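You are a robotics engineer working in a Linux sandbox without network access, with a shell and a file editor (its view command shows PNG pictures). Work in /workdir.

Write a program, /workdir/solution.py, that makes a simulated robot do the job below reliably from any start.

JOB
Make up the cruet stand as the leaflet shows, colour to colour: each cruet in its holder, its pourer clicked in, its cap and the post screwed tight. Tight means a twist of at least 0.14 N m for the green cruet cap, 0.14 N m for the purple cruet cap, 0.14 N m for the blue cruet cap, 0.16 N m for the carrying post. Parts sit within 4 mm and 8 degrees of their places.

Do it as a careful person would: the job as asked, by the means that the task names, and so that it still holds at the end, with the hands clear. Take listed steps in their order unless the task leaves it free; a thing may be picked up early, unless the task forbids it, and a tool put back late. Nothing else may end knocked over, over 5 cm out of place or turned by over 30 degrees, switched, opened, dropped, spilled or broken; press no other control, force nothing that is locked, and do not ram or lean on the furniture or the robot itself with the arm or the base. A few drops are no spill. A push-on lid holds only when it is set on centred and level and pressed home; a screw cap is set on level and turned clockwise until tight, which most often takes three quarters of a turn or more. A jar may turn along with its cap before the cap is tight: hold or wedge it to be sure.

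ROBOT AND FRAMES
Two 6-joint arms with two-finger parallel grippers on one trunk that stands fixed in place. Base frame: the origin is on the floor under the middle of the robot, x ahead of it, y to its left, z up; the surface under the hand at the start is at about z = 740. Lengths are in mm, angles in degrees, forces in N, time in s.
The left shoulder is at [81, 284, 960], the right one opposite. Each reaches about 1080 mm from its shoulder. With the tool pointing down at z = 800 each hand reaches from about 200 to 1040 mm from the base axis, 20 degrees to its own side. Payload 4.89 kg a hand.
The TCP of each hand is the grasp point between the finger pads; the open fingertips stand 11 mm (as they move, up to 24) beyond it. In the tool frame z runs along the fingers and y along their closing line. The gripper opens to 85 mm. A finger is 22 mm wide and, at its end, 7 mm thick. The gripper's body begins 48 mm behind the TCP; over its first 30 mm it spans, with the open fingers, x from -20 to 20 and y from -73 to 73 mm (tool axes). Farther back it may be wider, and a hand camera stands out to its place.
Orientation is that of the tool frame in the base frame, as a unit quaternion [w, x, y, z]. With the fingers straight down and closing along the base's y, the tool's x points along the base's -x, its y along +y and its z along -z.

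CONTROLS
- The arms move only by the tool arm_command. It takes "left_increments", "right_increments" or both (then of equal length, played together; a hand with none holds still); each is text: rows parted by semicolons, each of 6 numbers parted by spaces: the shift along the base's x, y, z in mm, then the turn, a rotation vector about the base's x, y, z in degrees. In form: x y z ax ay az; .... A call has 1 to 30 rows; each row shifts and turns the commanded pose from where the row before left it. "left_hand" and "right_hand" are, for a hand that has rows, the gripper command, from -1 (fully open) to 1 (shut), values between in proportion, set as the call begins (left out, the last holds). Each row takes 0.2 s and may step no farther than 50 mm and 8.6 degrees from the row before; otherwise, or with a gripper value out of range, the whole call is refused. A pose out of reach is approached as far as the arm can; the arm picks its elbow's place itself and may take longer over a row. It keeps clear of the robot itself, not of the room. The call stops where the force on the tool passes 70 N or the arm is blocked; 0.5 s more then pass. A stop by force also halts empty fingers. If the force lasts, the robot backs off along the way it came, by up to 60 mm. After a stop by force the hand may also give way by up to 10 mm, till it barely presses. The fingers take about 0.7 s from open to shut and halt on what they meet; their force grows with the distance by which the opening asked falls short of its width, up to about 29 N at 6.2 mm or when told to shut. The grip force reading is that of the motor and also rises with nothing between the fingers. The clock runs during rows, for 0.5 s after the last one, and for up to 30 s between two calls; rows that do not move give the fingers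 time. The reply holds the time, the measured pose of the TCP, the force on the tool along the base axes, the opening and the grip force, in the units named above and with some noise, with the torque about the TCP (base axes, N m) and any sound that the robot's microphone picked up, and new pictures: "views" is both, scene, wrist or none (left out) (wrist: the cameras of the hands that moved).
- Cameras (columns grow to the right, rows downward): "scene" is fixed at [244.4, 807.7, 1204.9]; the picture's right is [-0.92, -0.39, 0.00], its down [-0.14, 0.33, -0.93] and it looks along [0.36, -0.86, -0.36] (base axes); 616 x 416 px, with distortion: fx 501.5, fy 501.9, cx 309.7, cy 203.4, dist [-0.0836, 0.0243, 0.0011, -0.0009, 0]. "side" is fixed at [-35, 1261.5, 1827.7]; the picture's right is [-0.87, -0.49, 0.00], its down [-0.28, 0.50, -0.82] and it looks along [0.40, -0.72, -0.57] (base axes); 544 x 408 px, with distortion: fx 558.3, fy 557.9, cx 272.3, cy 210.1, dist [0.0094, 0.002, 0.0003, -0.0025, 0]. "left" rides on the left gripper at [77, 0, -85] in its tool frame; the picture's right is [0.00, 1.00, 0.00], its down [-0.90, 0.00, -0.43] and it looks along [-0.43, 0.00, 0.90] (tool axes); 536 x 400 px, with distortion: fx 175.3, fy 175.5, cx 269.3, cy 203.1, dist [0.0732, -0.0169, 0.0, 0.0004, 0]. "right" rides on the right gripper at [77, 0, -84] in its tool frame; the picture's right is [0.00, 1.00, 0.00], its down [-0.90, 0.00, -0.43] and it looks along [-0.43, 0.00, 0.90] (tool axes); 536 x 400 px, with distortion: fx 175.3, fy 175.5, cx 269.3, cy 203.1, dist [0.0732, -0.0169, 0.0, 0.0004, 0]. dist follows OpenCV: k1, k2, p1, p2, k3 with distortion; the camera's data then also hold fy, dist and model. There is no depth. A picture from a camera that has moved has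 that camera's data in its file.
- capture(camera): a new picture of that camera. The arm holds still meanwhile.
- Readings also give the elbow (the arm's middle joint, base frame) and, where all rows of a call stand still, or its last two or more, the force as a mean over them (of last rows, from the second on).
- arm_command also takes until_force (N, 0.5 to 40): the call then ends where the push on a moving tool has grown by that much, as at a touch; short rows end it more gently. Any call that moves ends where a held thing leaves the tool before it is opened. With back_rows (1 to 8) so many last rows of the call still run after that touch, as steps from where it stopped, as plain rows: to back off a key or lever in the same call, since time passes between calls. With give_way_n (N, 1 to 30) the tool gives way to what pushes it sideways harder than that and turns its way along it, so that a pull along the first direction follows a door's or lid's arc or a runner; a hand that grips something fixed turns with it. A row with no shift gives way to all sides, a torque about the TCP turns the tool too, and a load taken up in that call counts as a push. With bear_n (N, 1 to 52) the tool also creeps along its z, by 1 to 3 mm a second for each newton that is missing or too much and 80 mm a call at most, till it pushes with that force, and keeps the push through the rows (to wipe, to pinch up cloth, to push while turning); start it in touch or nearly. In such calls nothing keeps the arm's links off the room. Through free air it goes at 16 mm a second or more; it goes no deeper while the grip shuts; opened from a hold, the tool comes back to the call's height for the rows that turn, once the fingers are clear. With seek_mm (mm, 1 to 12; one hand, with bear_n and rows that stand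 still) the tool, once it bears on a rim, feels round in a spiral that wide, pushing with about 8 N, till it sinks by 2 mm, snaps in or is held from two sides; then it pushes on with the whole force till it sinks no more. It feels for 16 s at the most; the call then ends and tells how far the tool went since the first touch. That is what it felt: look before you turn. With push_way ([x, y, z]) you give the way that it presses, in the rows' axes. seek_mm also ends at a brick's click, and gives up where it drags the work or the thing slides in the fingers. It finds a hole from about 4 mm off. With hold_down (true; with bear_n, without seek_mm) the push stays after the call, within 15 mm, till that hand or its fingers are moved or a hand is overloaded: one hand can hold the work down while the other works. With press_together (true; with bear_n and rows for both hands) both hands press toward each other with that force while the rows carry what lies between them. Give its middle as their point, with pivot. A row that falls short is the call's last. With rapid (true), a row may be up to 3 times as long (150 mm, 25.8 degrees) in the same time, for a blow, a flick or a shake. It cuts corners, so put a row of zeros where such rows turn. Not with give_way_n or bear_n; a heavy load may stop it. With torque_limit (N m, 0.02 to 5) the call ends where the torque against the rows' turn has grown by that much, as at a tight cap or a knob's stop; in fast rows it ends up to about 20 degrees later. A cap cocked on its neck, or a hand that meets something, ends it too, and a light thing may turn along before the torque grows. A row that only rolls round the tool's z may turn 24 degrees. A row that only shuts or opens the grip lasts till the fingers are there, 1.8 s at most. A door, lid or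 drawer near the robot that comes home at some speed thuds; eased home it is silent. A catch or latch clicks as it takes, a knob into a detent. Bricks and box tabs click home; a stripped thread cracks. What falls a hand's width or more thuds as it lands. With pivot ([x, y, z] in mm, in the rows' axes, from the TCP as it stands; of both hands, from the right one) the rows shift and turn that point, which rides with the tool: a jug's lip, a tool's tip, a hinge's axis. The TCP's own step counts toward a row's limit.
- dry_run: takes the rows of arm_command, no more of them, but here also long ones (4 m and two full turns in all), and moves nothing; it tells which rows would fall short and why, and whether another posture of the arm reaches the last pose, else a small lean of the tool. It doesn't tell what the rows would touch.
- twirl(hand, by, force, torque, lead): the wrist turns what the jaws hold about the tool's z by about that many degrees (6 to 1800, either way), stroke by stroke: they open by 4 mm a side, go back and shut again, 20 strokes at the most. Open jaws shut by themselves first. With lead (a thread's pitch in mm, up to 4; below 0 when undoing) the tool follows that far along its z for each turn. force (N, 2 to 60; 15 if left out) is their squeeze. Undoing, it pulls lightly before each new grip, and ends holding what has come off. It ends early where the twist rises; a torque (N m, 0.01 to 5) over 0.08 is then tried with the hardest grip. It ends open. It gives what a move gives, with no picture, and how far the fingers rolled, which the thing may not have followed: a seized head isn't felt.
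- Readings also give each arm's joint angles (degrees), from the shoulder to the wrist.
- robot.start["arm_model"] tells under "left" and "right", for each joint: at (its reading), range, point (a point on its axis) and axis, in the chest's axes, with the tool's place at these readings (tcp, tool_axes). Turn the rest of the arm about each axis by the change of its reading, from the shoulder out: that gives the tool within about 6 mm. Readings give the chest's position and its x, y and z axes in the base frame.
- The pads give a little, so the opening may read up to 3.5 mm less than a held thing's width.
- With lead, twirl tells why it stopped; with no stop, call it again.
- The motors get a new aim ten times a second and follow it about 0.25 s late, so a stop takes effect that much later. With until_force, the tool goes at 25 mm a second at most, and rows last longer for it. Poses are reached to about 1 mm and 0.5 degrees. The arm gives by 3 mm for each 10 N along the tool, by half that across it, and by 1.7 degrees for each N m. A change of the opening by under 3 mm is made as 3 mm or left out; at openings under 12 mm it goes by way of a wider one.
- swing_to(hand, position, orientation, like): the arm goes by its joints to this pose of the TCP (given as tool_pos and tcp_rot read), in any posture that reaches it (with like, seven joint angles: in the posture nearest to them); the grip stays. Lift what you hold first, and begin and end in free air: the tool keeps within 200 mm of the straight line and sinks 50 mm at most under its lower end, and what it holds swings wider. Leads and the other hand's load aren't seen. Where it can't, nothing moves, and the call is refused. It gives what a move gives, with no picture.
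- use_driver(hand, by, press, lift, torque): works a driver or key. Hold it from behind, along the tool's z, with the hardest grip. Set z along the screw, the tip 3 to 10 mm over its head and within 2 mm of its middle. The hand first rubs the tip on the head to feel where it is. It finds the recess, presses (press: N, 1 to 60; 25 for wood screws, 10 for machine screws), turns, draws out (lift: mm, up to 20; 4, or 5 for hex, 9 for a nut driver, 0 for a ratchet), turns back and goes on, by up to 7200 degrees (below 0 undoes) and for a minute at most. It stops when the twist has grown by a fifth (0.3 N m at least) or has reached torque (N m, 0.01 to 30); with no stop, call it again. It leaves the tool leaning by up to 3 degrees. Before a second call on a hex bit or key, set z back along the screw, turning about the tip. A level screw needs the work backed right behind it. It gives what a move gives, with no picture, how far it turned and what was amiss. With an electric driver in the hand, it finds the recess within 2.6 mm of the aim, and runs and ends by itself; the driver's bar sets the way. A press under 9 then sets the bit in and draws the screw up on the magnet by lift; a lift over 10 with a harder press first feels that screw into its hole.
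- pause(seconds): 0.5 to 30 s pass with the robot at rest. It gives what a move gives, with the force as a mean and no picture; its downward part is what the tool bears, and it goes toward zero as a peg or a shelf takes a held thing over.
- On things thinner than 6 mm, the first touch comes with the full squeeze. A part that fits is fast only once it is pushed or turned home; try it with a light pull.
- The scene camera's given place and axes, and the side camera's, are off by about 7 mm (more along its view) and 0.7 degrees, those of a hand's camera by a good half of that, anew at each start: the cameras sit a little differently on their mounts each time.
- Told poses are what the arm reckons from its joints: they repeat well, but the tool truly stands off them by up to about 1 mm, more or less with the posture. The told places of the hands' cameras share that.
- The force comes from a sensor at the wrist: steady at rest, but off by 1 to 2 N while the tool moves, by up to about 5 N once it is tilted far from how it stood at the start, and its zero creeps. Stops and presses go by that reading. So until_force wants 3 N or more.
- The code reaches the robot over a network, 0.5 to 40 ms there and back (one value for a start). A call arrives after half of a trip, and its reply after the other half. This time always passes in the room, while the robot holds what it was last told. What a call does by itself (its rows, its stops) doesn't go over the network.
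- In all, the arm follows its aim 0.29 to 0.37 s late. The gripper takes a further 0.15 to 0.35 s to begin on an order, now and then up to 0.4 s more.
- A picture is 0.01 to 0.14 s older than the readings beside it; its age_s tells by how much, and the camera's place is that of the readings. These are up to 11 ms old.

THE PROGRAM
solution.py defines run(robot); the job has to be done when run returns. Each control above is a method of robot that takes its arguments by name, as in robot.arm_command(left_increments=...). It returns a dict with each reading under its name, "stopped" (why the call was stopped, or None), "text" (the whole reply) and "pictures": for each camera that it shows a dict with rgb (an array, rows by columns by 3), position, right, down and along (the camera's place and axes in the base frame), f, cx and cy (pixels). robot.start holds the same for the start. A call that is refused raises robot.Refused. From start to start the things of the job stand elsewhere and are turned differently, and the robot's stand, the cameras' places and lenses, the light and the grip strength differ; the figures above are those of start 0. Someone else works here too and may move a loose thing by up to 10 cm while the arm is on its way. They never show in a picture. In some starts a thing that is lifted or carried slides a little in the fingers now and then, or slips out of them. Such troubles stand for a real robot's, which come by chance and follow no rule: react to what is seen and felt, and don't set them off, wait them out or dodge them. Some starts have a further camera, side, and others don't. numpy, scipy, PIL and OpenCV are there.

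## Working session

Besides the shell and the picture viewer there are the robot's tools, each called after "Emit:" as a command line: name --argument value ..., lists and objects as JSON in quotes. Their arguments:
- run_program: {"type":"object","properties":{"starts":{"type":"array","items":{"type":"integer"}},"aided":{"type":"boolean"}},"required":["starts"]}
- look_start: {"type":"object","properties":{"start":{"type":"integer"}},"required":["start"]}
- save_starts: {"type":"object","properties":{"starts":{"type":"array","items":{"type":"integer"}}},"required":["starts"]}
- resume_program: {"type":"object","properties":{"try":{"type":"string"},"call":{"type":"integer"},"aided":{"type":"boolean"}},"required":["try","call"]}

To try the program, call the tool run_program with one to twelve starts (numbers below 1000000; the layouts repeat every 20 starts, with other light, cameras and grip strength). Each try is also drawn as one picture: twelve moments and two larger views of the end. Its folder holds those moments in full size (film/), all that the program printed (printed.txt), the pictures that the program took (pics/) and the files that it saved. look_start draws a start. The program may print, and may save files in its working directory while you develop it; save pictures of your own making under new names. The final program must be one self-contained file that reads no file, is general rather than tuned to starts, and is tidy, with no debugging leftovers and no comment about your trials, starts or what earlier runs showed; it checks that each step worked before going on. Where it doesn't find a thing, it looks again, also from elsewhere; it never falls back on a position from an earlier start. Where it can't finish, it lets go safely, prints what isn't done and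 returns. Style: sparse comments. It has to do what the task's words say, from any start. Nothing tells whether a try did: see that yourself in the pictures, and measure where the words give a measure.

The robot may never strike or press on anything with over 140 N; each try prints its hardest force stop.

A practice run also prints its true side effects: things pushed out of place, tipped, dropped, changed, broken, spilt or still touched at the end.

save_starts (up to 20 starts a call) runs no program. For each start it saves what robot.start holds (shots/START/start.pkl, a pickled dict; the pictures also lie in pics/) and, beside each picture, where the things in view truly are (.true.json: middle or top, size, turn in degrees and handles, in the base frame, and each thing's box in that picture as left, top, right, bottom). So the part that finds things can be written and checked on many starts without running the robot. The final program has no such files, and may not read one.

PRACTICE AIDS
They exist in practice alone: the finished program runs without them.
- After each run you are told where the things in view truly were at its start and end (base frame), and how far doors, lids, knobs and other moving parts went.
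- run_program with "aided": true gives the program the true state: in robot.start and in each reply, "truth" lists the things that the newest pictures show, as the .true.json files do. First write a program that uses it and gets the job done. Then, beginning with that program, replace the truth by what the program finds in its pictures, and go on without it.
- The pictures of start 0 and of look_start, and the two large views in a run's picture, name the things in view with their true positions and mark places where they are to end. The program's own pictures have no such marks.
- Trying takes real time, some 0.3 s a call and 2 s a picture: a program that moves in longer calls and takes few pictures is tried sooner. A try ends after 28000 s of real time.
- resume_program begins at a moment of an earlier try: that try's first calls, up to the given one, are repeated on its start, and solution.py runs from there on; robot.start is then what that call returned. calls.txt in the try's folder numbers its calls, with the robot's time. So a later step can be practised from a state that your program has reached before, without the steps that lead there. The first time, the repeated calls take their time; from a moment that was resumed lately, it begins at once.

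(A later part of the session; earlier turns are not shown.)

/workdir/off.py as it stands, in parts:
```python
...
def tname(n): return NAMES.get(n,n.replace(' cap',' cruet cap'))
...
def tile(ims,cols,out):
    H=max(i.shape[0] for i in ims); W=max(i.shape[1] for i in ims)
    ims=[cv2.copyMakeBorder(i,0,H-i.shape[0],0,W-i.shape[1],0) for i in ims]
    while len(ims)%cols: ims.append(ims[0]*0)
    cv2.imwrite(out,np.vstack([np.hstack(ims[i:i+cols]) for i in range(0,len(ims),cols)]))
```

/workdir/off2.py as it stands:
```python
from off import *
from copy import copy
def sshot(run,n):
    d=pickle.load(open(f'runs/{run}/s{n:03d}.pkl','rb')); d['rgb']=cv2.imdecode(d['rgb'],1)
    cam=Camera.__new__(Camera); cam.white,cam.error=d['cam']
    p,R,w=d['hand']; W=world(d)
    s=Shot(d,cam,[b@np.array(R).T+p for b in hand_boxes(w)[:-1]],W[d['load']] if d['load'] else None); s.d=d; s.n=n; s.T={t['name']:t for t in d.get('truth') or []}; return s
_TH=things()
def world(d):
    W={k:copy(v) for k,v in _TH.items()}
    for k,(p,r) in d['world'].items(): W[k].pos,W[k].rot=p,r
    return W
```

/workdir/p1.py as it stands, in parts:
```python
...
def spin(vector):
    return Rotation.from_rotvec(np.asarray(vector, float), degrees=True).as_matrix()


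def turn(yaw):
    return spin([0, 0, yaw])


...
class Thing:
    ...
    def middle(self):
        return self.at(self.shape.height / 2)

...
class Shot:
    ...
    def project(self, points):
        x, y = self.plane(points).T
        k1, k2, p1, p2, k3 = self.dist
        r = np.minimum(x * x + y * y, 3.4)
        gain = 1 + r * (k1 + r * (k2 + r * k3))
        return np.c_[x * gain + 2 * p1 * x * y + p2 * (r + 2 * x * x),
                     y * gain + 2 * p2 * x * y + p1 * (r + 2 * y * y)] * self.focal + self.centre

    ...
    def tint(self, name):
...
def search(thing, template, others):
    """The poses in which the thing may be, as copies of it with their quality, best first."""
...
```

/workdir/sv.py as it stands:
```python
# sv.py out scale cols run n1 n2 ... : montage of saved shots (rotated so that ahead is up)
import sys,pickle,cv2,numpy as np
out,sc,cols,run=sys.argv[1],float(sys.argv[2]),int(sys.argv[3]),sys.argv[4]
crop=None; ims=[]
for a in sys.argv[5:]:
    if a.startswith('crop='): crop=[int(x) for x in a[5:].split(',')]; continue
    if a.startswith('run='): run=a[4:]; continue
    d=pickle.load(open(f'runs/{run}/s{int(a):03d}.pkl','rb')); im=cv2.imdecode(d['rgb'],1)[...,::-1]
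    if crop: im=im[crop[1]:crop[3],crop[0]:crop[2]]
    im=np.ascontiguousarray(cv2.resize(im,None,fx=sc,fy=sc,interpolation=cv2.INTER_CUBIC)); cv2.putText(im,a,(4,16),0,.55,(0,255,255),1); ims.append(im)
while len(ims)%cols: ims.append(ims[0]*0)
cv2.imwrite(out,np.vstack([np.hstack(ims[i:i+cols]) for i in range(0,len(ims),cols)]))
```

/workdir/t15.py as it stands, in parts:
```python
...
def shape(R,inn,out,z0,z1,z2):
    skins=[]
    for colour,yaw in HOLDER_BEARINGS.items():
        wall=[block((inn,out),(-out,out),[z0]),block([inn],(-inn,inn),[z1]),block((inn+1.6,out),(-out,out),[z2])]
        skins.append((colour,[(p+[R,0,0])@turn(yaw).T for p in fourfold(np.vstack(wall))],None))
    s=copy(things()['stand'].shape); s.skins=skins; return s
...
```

```bash
cd /workdir; head -40 runs/015_start142/log.txt | cut -c1-170; python sv.py v/a.png 1 3 015_start142 1 2 3 9 12 13; for s in 144 152 156 158; do echo "== $s"; n=$(grep -n TROUBLE runs/015_start$s/log.txt | head -1 | cut -d: -f1); sed -n "$((n-1)),$((n+4))p" runs/015_start$s/log.txt | cut -c1-170; done
```

```text
  23.7     search stand [1, 2, 3, 4] q 0.49 alt 0.03 err [ 0.1 -8.2  0. ] tilt 0/0 cpu 0.4
  23.7     search blue cruet [1, 2, 3, 4] q 0.06 alt 0.06 err [ -12.7 -411.4  -33.8] tilt 89/0 cpu 0.9
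  23.7     search green cruet [1, 2, 3, 4] q 0.32 alt 0.13 err [ 6.1 -7.7 -5.7] tilt 0/0 cpu 0.7
  23.7     search purple cruet [1, 2, 3, 4] q 0.34 alt 0.14 err [ 8.3 -6.2 -7.5] tilt 0/0 cpu 0.7
  23.7     search post [1, 2, 3, 4] q 0.80 alt 0.31 err [ 9.  -5.9 -8.1] tilt 0/0 cpu 0.2
  49.1       fit stand [5, 6, 7, 8] q 0.73 moved [ 0.4  6.6 -0.4] rot [ 0.   0.  -0.2] err [ 0.6 -1.6 -0.4] tilt 0/0
  49.1       fit stand [5] q 0.61 moved [0. 0. 0.] rot [0. 0. 0.] err [ 0.6 -1.6 -0.4] tilt 0/0
  49.1       fit stand [6] q 0.67 moved [0. 0. 0.] rot [0. 0. 0.] err [ 0.6 -1.6 -0.4] tilt 0/0
  49.1       fit stand [7] q 0.75 moved [0. 0. 0.] rot [0. 0. 0.] err [ 0.6 -1.6 -0.4] tilt 0/0
  49.1       fit stand [8] q 0.86 moved [0. 0. 0.] rot [0. 0. 0.] err [ 0.6 -1.6 -0.4] tilt 0/0
  80.3       fit stand [9, 10, 11, 12] q 0.77 moved [-0.8  0.3 -0. ] rot [0.  0.  0.3] err [-0.2 -1.4 -0.4] tilt 0/0
  80.3       fit stand [9] q 0.78 moved [0. 0. 0.] rot [0. 0. 0.] err [-0.2 -1.4 -0.4] tilt 0/0
  80.3       fit stand [10] q 0.66 moved [0. 0. 0.] rot [0. 0. 0.] err [-0.2 -1.4 -0.4] tilt 0/0
  80.3       fit stand [11] q 0.76 moved [0. 0. 0.] rot [0. 0. 0.] err [-0.2 -1.4 -0.4] tilt 0/0
  80.3       fit stand [12] q 0.91 moved [0. 0. 0.] rot [0. 0. 0.] err [-0.2 -1.4 -0.4] tilt 0/0
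  80.3     search blue cruet [1, 2, 3, 4, 5, 8, 9, 12] q 0.34 alt 0.09 err [-1.3 -1.4  0.7] tilt 0/0 cpu 0.8
  80.3     search green cruet [1, 2, 3, 4, 5, 8, 9, 12] q 0.64 alt 0.14 err [-1.6 -1.2  0.9] tilt 0/0 cpu 0.8
  80.3     search purple cruet [1, 2, 3, 4, 5, 8, 9, 12] q 0.56 alt 0.13 err [-1.1 -0.6  0.9] tilt 0/0 cpu 0.7
  80.3     search post [1, 2, 3, 4, 5, 8, 9, 12] q 0.94 alt 0.20 err [-0.4 -1.2 -1.2] tilt 0/0 cpu 0.3
  80.3     search blue cap [1, 2, 3, 4, 5, 8, 9, 12] q 0.93 alt 0.63 err [-1.3 -1.5 -1.2] tilt 0/0 cpu 0.3
  80.3     search green cap [1, 2, 3, 4, 5, 8, 9, 12] q 0.88 alt 0.59 err [-1.4 -1.2 -1.3] tilt 0/0 cpu 0.3
  80.3     search purple cap [1, 2, 3, 4, 5, 8, 9, 12] q 0.88 alt 0.64 err [-2.3 -2.6 -1.7] tilt 0/0 cpu 0.3
  80.3     search blue pourer [1, 2, 3, 4, 5, 8, 9, 12] q 0.82 alt 0.77 err [-2.2 -1.  -0.8] tilt 89/90 cpu 0.4
  80.3     search green pourer [1, 2, 3, 4, 5, 8, 9, 12] q 0.89 alt 0.79 err [-1.4 -0.5 -0. ] tilt 0/0 cpu 0.4
  80.3     search purple pourer [1, 2, 3, 4, 5, 8, 9, 12] q 0.86 alt 0.70 err [-2.6 -0.1  0.1] tilt 0/0 cpu 0.4
  80.3     search orange tray [1, 2, 3, 4, 5, 8, 9, 12] q 0.86 alt 0.39 err [-0.6 -2.   0. ] tilt 0/0 cpu 0.1
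  80.3     search cream tray [1, 2, 3, 4, 5, 8, 9, 12] q 0.37 alt 0.12 err [2.  2.5 0. ] tilt 0/0 cpu 0.1
  80.3 MOUNT purple cruet call 40
  92.0     search purple cruet [13, 14] q 0.81 alt 0.19 err [-1.1 -0.4 -0.2] tilt 0/0 cpu 0.3
  92.0       fit green cruet [13, 14] q 0.81 moved [ 0.1  1.  -0.7] rot [ 0.   0.  -0.4] err [-1.5 -0.1  0.2] tilt 0/0
  92.0       fit post [13, 14] q 0.99 moved [-0.5  0.4 -0.3] rot [0. 0. 0.] err [-0.9 -0.8 -1.5] tilt 0/0
  92.0       fit cream tray [13, 14] q 0.44 moved [-0.9 -3.6  0. ] rot [0.  0.  0.1] err [ 1.2 -1.1  0. ] tilt 0/0
  95.2       fit purple cruet [15] q 0.99 moved [ 0.2 -0.2  0. ] rot [0. 0. 0.] err [-0.9 -0.6 -0.2] tilt 0/0
  99.3   feel False at [603.9 234.5 821.3] from goal [-0.  -0.1 -0. ] F [-0.7  0.1 -0.3]
  99.3       fit purple cruet [16] q 0.80 moved [ 0.3 -0.1  0. ] rot [ 0.   0.  -0.1] err [-0.8 -0.5 -0.2] tilt 0/0
  99.3       fit purple cruet [13, 14, 16] q 0.80 moved [ 0.1 -0.1  0.2] rot [0. 0. 0.] err [-0.9 -0.5  0. ] tilt 0/0
 101.5       fit-held purple cruet [17] q 0.74 moved [ 0.6 -0.6 -1.1] rot [0. 0. 0.] err [-1.6 -1.1  1.1] tilt 0/0
 101.5   took purple cruet left yaw -0 tilt 0 w 44.7 load [ 0.  -0.  77.9] call 53
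 107.3       fit-held purple cruet [18] q 0.72 moved [ 0.  -0.  -0.5] rot [0. 0. 0.] err [-1.3  0.8  1. ] tilt 0/0
 107.3       fit-held purple cruet [18] q 0.72 moved [-0.   0.  -0.5] rot [0. 0. 0.] err [-1.3  0.8  1. ] tilt 0/0
== 144
 103.7     stopped: stopped in row 3 (left hand): the held thing left the tool; the commanded pose is now the measured one
 105.0 TROUBLE the blue cruet slid down in the fingers call 55
 114.5   feel False at [573.5 150.1 885.8] from goal [ 0.1  0.2 -0.1] F [ 0.2 -0.1 -3.4]
 117.8   feel True at [573.6 149.6 864. ] from goal [ 0.2 -0.3 16.1] F [-0.4 -0.5 -2.5]
 125.3     search blue cruet [18, 19] q 0.85 alt 0.18 err [-1.   0.1  2.5] tilt 0/0 cpu 0.3
 125.3       fit green cruet [18, 19] q 0.75 moved [ 0.3 -1.8  0.6] rot [0.  0.  0.4] err [ 0.  -0.5  2.3] tilt 0/0
== 152
 101.3     stopped: stopped in row 3 (left hand): the held thing left the tool; the commanded pose is now the measured one
 102.6 TROUBLE the blue cruet slid down in the fingers call 55
 112.0   feel False at [421.2 149.7 884.9] from goal [ 0.2 -0.2 -0.3] F [-0.3  0.  -3. ]
 115.3   feel True at [421.1 149.8 864. ] from goal [ 0.1 -0.1 16.8] F [ 0.3 -0.2 -2.9]
 122.9     search blue cruet [18, 19] q 0.80 alt 0.14 err [0.1 0.1 1.3] tilt 0/0 cpu 0.3
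 122.9       fit green cruet [18, 19] q 0.76 moved [-0.5 -1.   0.3] rot [0.  0.  0.2] err [-0.3 -0.7  1.8] tilt 0/0
== 156
 135.3     stopped: stopped in row 3 (left hand): the held thing left the tool; the commanded pose is now the measured one
 136.6 TROUBLE the blue cruet slid down in the fingers call 79
 147.2   feel False at [478.1 149.3 884.5] from goal [-0.3 -0.7 -0. ] F [ 0.1 -0.1 -2.6]
 150.4   feel True at [477.9 149.5 863.4] from goal [-0.5 -0.5 16.9] F [ 0.1  0.1 -2.5]
 158.2     search blue cruet [26, 27] q 0.77 alt 0.19 err [-1.1  0.3  1.5] tilt 0/0 cpu 0.3
 161.4       fit blue cruet [28] q 0.76 moved [ 2.3 -0.4  0. ] rot [0.  0.  0.2] err [ 1.1 -0.1  1.5] tilt 0/0
== 158
 134.8     stopped: stopped in row 3 (left hand): the held thing left the tool; the commanded pose is now the measured one
 136.1 TROUBLE the green cruet slid down in the fingers call 79
 144.9   feel False at [396.3 150.6 883.7] from goal [-0.2  0.1 -0.1] F [-0.2 -0.2 -1.7]
 148.0   feel True at [396.2 150.5 862.9] from goal [-0.3 -0.  17.1] F [ 0.6  0.4 -2. ]
 155.5     search green cruet [26, 27] q 0.80 alt 0.12 err [-1.9 -1.4 -0.4] tilt 0/0 cpu 0.3
 155.5       fit cream tray [26, 27] q 0.44 moved [2.9 1.8 0. ] rot [ 0.   0.  -1.4] err [2.  1.1 0. ] tilt 0/0
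```

View /workdir/v/a.png

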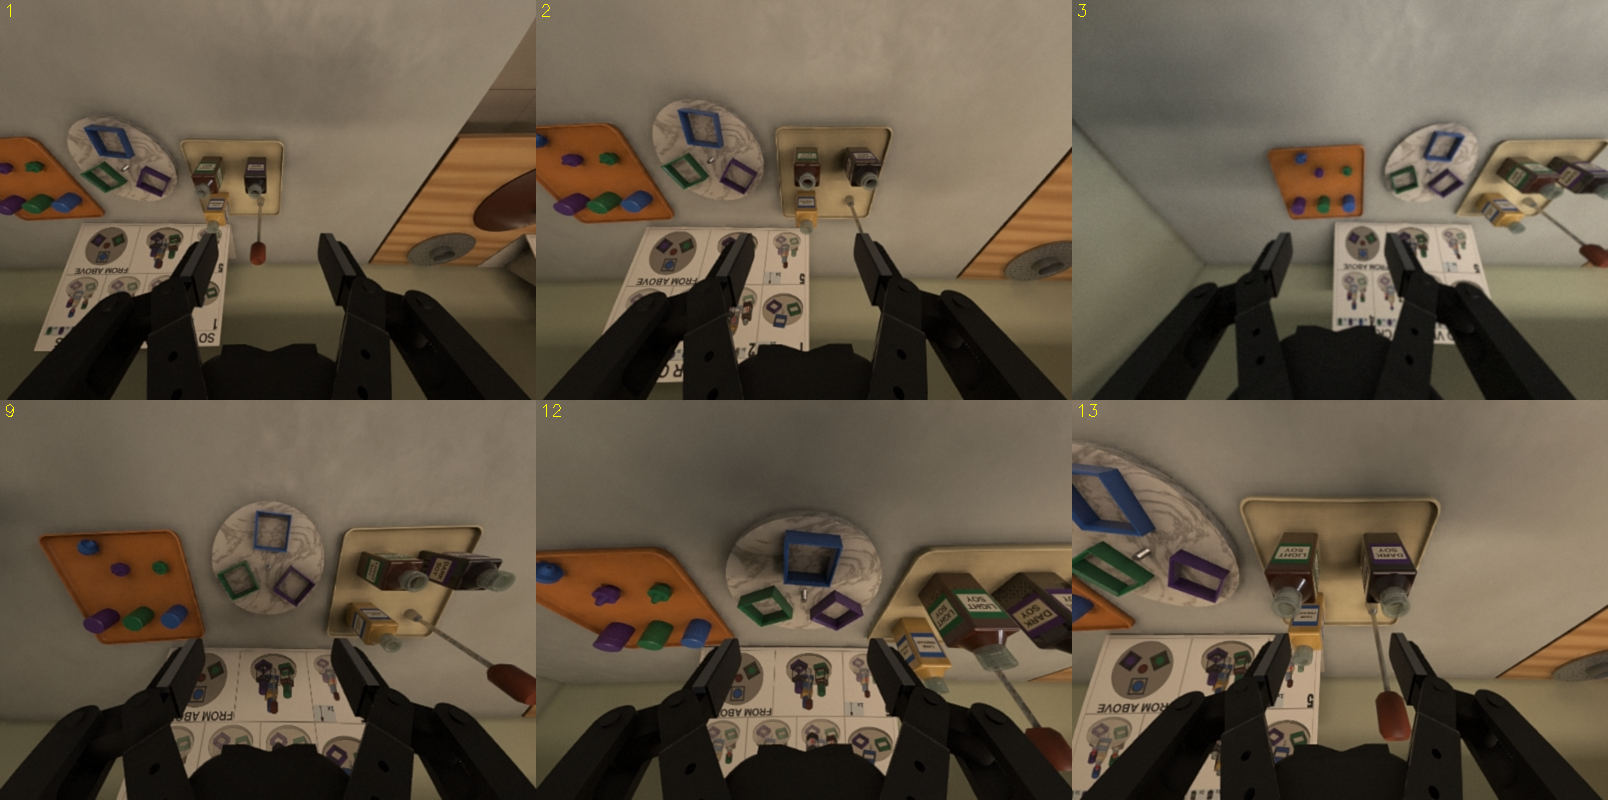

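```bash
cd /workdir && grep -H SAMPLE runs/015*/log.txt | sed 's/runs.015_start//; s/.log.txt: *[0-9.]* SAMPLE//' | awk '{printf "%s | ", $0; if (NR%2==0) print ""}' | cut -c1-200; echo; grep -h "search blue cruet" runs/015_start142/log.txt | head -12 | cut -c1-130; python - <<'E'
import re,glob,collections,numpy as np
R=collections.defaultdict(list)
for f in sorted(glob.glob('runs/01[1245]*/log.txt')):
    seen=set()
    for l in open(f):
        if 'TROUBLE' in l and 'nowhere' in l: break
        m=re.search(r'search (.*?) \[(.*?)\] q (\S+) alt (\S+) err \[(.*?)\] tilt (\d+)/(\d+)',l)
        if m:
            n=len(m.group(2).split(','))
            key=(m.group(1) if 'cruet' in m.group(1) or 'tray' in m.group(1) else m.group(1).split()[-1],n)
            if 'DROP' in seen: continue
            R[key].append((float(m.group(3)),np.linalg.norm([float(x) for x in m.group(5).split()]),f[5:17]))
        if 'DROP' in l or 'TROUBLE' in l: seen.add('DROP')
for k in sorted(R):
    v=sorted(R[k]); print(k,len(v),'lowest',[(a,int(b),c[-3:]) for a,b,c in v[:4]],'maxerr %.0f'%max(x[1] for x in v))
E
```

```text
140 blue cap [34, 35, 36, 37] [685.0, -160.0, 761.0] 129.0 90 | 140 green pourer [43, 44, 45, 46] [507.0, 196.0, 752.0] 52.0 90 | 
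140 green cap FLOOR | 140 purple pourer FLOOR | 
140 purple cap [66, 67, 68, 69] [641.0, -183.0, 764.0] 90.0 0 | 140 blue cruet [82, 83, 84, 85] [408.0, 150.0, 796.0] -81.0 0 | 
141 blue cap [34, 35, 36, 37] [621.0, -130.0, 757.0] -70.0 90 | 141 green pourer [43, 44, 45, 46] [420.0, -49.0, 752.0] 108.0 90 | 
141 green cap [52, 53, 54, 55] [745.0, -205.0, 761.0] 6.0 90 | 141 purple pourer [61, 62, 63, 64] [602.0, -54.0, 769.0] 56.0 64 | 
141 purple cap [70, 71, 72, 73] [681.0, -63.0, 773.0] 50.0 89 | 141 post [79, 80, 81, 82] [738.0, 299.0, 839.0] 84.0 0 | 
141 purple cruet [88, 89, 90, 91] [462.0, 153.0, 796.0] -124.0 0 | 142 blue cap [218, 219, 220, 221] [652.0, -162.0, 760.0] 108.0 0 | 
142 green pourer [227, 228, 229, 230] [598.0, -247.0, 757.0] 109.0 64 | 144 blue cap [39, 40, 41, 42] [760.0, 36.0, 776.0] -30.0 180 | 
144 green pourer [48, 49, 50, 51] [553.0, -173.0, 752.0] -127.0 90 | 144 green cap [57, 58, 59, 60] [904.0, -66.0, 760.0] -55.0 180 | 
144 purple pourer [66, 67, 68, 69] [739.0, -210.0, 756.0] 56.0 90 | 144 purple cap [75, 76, 77, 78] [783.0, -256.0, 761.0] -1.0 90 | 
144 post [84, 85, 86, 87] [732.0, -17.0, 771.0] 155.0 100 | 144 green cruet [93, 94, 95, 96] [571.0, 152.0, 796.0] -85.0 0 | 
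147 blue cap [38, 39, 40, 41] [545.0, -252.0, 761.0] 173.0 90 | 147 green pourer [47, 48, 49, 50] [569.0, -175.0, 751.0] -28.0 128 | 
147 green cap [56, 57, 58, 59] [579.0, -62.0, 780.0] 40.0 66 | 147 purple pourer [65, 66, 67, 68] [264.0, -6.0, 751.0] 90.0 128 | 
147 purple cap [74, 75, 76, 77] [596.0, -274.0, 764.0] -130.0 180 | 147 post [83, 84, 85, 86] [747.0, 126.0, 835.0] 91.0 0 | 
147 blue cruet [92, 93, 94, 95] [410.0, 160.0, 796.0] -75.0 0 | 149 blue cap [42, 43, 44, 45] [670.0, -237.0, 757.0] 90.0 90 | 
149 green pourer [51, 52, 53, 54] [408.0, 65.0, 752.0] 150.0 90 | 149 green cap [64, 65, 66, 67] [657.0, -338.0, 764.0] 137.0 180 | 
149 purple pourer [73, 74, 75, 76] [670.0, -107.0, 768.0] 146.0 90 | 149 purple cap [82, 83, 84, 85] [679.0, -276.0, 764.0] 90.0 0 | 
149 post [91, 92, 93, 94] [804.0, -53.0, 835.0] 90.0 0 | 149 purple cruet [100, 101, 102, 103] [733.0, -53.0, 776.0] -139.0 79 | 
152 blue cap [39, 40, 41, 42] [690.0, -155.0, 757.0] 83.0 90 | 152 green pourer [48, 49, 50, 51] [640.0, -262.0, 755.0] 125.0 90 | 
152 green cap [57, 58, 59, 60] [580.0, -299.0, 760.0] -12.0 90 | 152 purple pourer [66, 67, 68, 69] [407.0, 150.0, 752.0] -124.0 90 | 
152 purple cap [75, 76, 77, 78] [610.0, -191.0, 764.0] 68.0 0 | 152 post [84, 85, 86, 87] [642.0, 115.0, 835.0] 102.0 0 | 
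152 green cruet [93, 94, 95, 96] [578.0, 106.0, 796.0] -78.0 0 | 153 blue cap [34, 35, 36, 37] [889.0, -94.0, 757.0] 37.0 90 | 
153 green pourer [43, 44, 45, 46] [685.0, -40.0, 771.0] 90.0 0 | 153 green cap [52, 53, 54, 55] [800.0, -315.0, 764.0] 90.0 0 | 
153 purple pourer [61, 62, 63, 64] [696.0, -263.0, 757.0] 106.0 64 | 153 purple cap [70, 71, 72, 73] [776.0, -326.0, 764.0] 91.0 0 | 
153 post [79, 80, 81, 82] [828.0, 238.0, 839.0] 80.0 0 | 153 blue cruet [88, 89, 90, 91] [532.0, 151.0, 796.0] -87.0 0 | 
156 blue cap [39, 40, 41, 42] [687.0, 7.0, 779.0] -118.0 119 | 156 green pourer [48, 49, 50, 51] [727.0, -234.0, 757.0] 134.0 64 | 
156 green cap [57, 58, 59, 60] [672.0, -26.0, 776.0] -140.0 0 | 156 purple pourer [66, 67, 68, 69] [710.0, -188.0, 755.0] 95.0 90 | 
156 purple cap [75, 76, 77, 78] [726.0, -217.0, 761.0] -143.0 90 | 156 post [84, 85, 86, 87] [774.0, 199.0, 839.0] 90.0 0 | 
156 purple cruet [93, 94, 95, 96] [723.0, 188.0, 766.0] 15.0 90 | 158 blue cap [42, 43, 44, 45] [578.0, -55.0, 764.0] 147.0 120 | 
158 green pourer [51, 52, 53, 54] [419.0, -316.0, 752.0] 87.0 90 | 158 green cap [60, 61, 62, 63] [488.0, 52.0, 757.0] 79.0 90 | 
158 purple pourer [69, 70, 71, 72] [473.0, -196.0, 752.0] 136.0 90 | 158 purple cap [78, 79, 80, 81] [693.0, -146.0, 761.0] -12.0 90 | 
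158 post [87, 88, 89, 90] [670.0, 357.0, 839.0] 83.0 0 | 158 purple cruet [96, 97, 98, 99] [446.0, 201.0, 762.0] 72.0 90 | 

  23.7     search blue cruet [1, 2, 3, 4] q 0.06 alt 0.06 err [ -12.7 -411.4  -33.8] tilt 89/0 cpu 0.9
  80.3     search blue cruet [1, 2, 3, 4, 5, 8, 9, 12] q 0.34 alt 0.09 err [-1.3 -1.4  0.7] tilt 0/0 cpu 0.8
 140.4     search blue cruet [21, 22, 23, 24] q 0.08 alt 0.06 err [ -14.3 -402.2  -39.5] tilt 89/0 cpu 0.6
 163.7     search blue cruet [25, 26, 27, 28] q 0.17 alt 0.05 err [ 0.2  0.7 -2.3] tilt 0/0 cpu 0.7
 188.7     search blue cruet [29, 30, 31, 32] q 0.10 alt 0.05 err [  31.1 -426.7  -40.2] tilt 89/0 cpu 0.8
 218.4     search blue cruet [33, 34, 35, 36] q 0.13 alt 0.11 err [  -8.6 -390.8   -2.1] tilt 0/0 cpu 0.6
 241.2     search blue cruet [37, 38, 39, 40] q 0.07 alt 0.06 err [ -12.3 -403.   -39.5] tilt 89/0 cpu 0.7
 264.7     search blue cruet [41, 42, 43, 44] q 0.18 alt 0.05 err [ 0.3 -0.2 -1.3] tilt 0/0 cpu 0.7
 291.9     search blue cruet [45, 46, 47, 48] q 0.11 alt 0.11 err [  32.9 -426.5  -41.6] tilt 89/0 cpu 0.7
 323.9     search blue cruet [49, 50, 51, 52] q 0.12 alt 0.10 err [ -11.7 -389.9   -2.7] tilt 0/0 cpu 0.7
 346.9     search blue cruet [53, 54, 55, 56] q 0.09 alt 0.06 err [ -12.5 -402.   -38.8] tilt 89/0 cpu 0.6
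 370.2     search blue cruet [57, 58, 59, 60] q 0.20 alt 0.06 err [ 0.7  0.9 -2.1] tilt 0/0 cpu 0.6
('blue cruet', 2) 36 lowest [(0.51, 1, '81/'), (0.56, 2, '121'), (0.66, 3, '84/'), (0.68, 3, '144')] maxerr 4
('blue cruet', 4) 46 lowest [(0.06, 412, '142'), (0.07, 441, '111'), (0.07, 447, '130'), (0.08, 404, '142')] maxerr 448
('blue cruet', 8) 40 lowest [(0.22, 4, '149'), (0.34, 2, '142'), (0.41, 1, '156'), (0.41, 2, '85/')] maxerr 6
('cap', 2) 60 lowest [(0.0, 0, '81/'), (0.0, 0, '121'), (0.0, 5, '63/'), (0.4, 48, '147')] maxerr 49
('cap', 8) 120 lowest [(0.52, 5, '126'), (0.55, 3, '111'), (0.58, 3, '126'), (0.59, 1, '84/')] maxerr 5
('cream tray', 8) 40 lowest [(0.32, 2, '152'), (0.37, 3, '142'), (0.37, 8, '111'), (0.38, 7, '141')] maxerr 11
('green cruet', 2) 35 lowest [(0.71, 1, '153'), (0.74, 0, '156'), (0.74, 0, '81/'), (0.74, 1, '121')] maxerr 2
('green cruet', 4) 40 lowest [(0.17, 488, '156'), (0.18, 152, '100'), (0.23, 8, '128'), (0.3, 7, '84/')] maxerr 489
('green cruet', 8) 40 lowest [(0.37, 2, '66/'), (0.42, 0, '156'), (0.42, 3, '84/'), (0.44, 1, '126')] maxerr 3
('orange tray', 8) 40 lowest [(0.56, 1, '63/'), (0.58, 0, '128'), (0.62, 1, '111'), (0.64, 1, '126')] maxerr 4
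('post', 2) 33 lowest [(0.0, 0, '147'), (0.0, 0, '129'), (0.0, 1, '64/'), (0.0, 1, '112')] maxerr 165
('post', 4) 40 lowest [(0.51, 9, '110'), (0.62, 13, '128'), (0.65, 10, '118'), (0.66, 2, '73/')] maxerr 14
('post', 8) 40 lowest [(0.0, 2, '111'), (0.56, 1, '114'), (0.59, 2, '93/'), (0.64, 5, '108')] maxerr 8
('pourer', 2) 118 lowest [(0.4, 87, '127'), (0.58, 3, '129'), (0.71, 0, '123'), (0.71, 2, '63/')] maxerr 87
('pourer', 8) 120 lowest [(0.54, 2, '111'), (0.56, 3, '126'), (0.59, 1, '111'), (0.61, 1, '84/')] maxerr 5
('purple cruet', 2) 32 lowest [(0.66, 0, '153'), (0.68, 1, '121'), (0.69, 0, '81/'), (0.72, 1, '84/')] maxerr 2
('purple cruet', 4) 40 lowest [(0.09, 669, '112'), (0.13, 639, '63/'), (0.14, 401, '100'), (0.15, 615, '140')] maxerr 670
('purple cruet', 8) 40 lowest [(0.37, 1, '112'), (0.4, 0, '152'), (0.41, 3, '111'), (0.42, 1, '83/')] maxerr 7
('stand', 2) 15 lowest [(0.37, 2, '64/'), (0.38, 1, '81/'), (0.38, 2, '81/'), (0.42, 2, '63/')] maxerr 2
('stand', 4) 40 lowest [(0.39, 6, '102'), (0.41, 2, '127'), (0.41, 9, '73/'), (0.42, 1, '85/')] maxerr 10
```

```bash
cd /workdir && cat > t20.py <<'E'
from off2 import *
def true_thing(W,name,T):
    t=copy(W[name]); r=T[tname(name)]
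    t.rot=turn(r['yaw']+180)@spin([0,r['tilt'],0]) if r['tilt']>5 else turn(r['yaw']+90)
    t.pos=np.array(r['centre'])-t.rot[:,2]*t.shape.height/2
    return t
if __name__=='__main__':
    rows=[]
    for run,ns in (('015_start142',(2,3,9,12,26)),('015_start149',(2,4,9,12,14)),('014_start121',(2,4,9,13,14))):
        for n in ns:
            s=sshot(run,n)
            if 'vinegar cruet' not in s.T: rows.append(np.zeros((10,10,3),np.uint8)); continue
            t=true_thing(world(s.d),'blue cruet',s.T); c=s.project(t.middle[None])[0].astype(int)
            x0,y0=max(c[0]-35,0),max(c[1]-35,0); sl=np.s_[y0:y0+70,x0:x0+70]
            im=np.clip(s.image[sl][...,::-1]*170,0,255).astype(np.uint8)
            ti=(np.dstack([s.tint('blue')[sl],s.tint('white')[sl]*.5,s.tint('amber')[sl]])*255).astype(np.uint8)
            rows.append(cv2.resize(np.vstack([im[::-1,::-1],ti[::-1,::-1]]),None,fx=3,fy=3,interpolation=cv2.INTER_NEAREST))
    tile(rows,8,'v/a.png')
E
python t20.py
```

```text
(no output)
```

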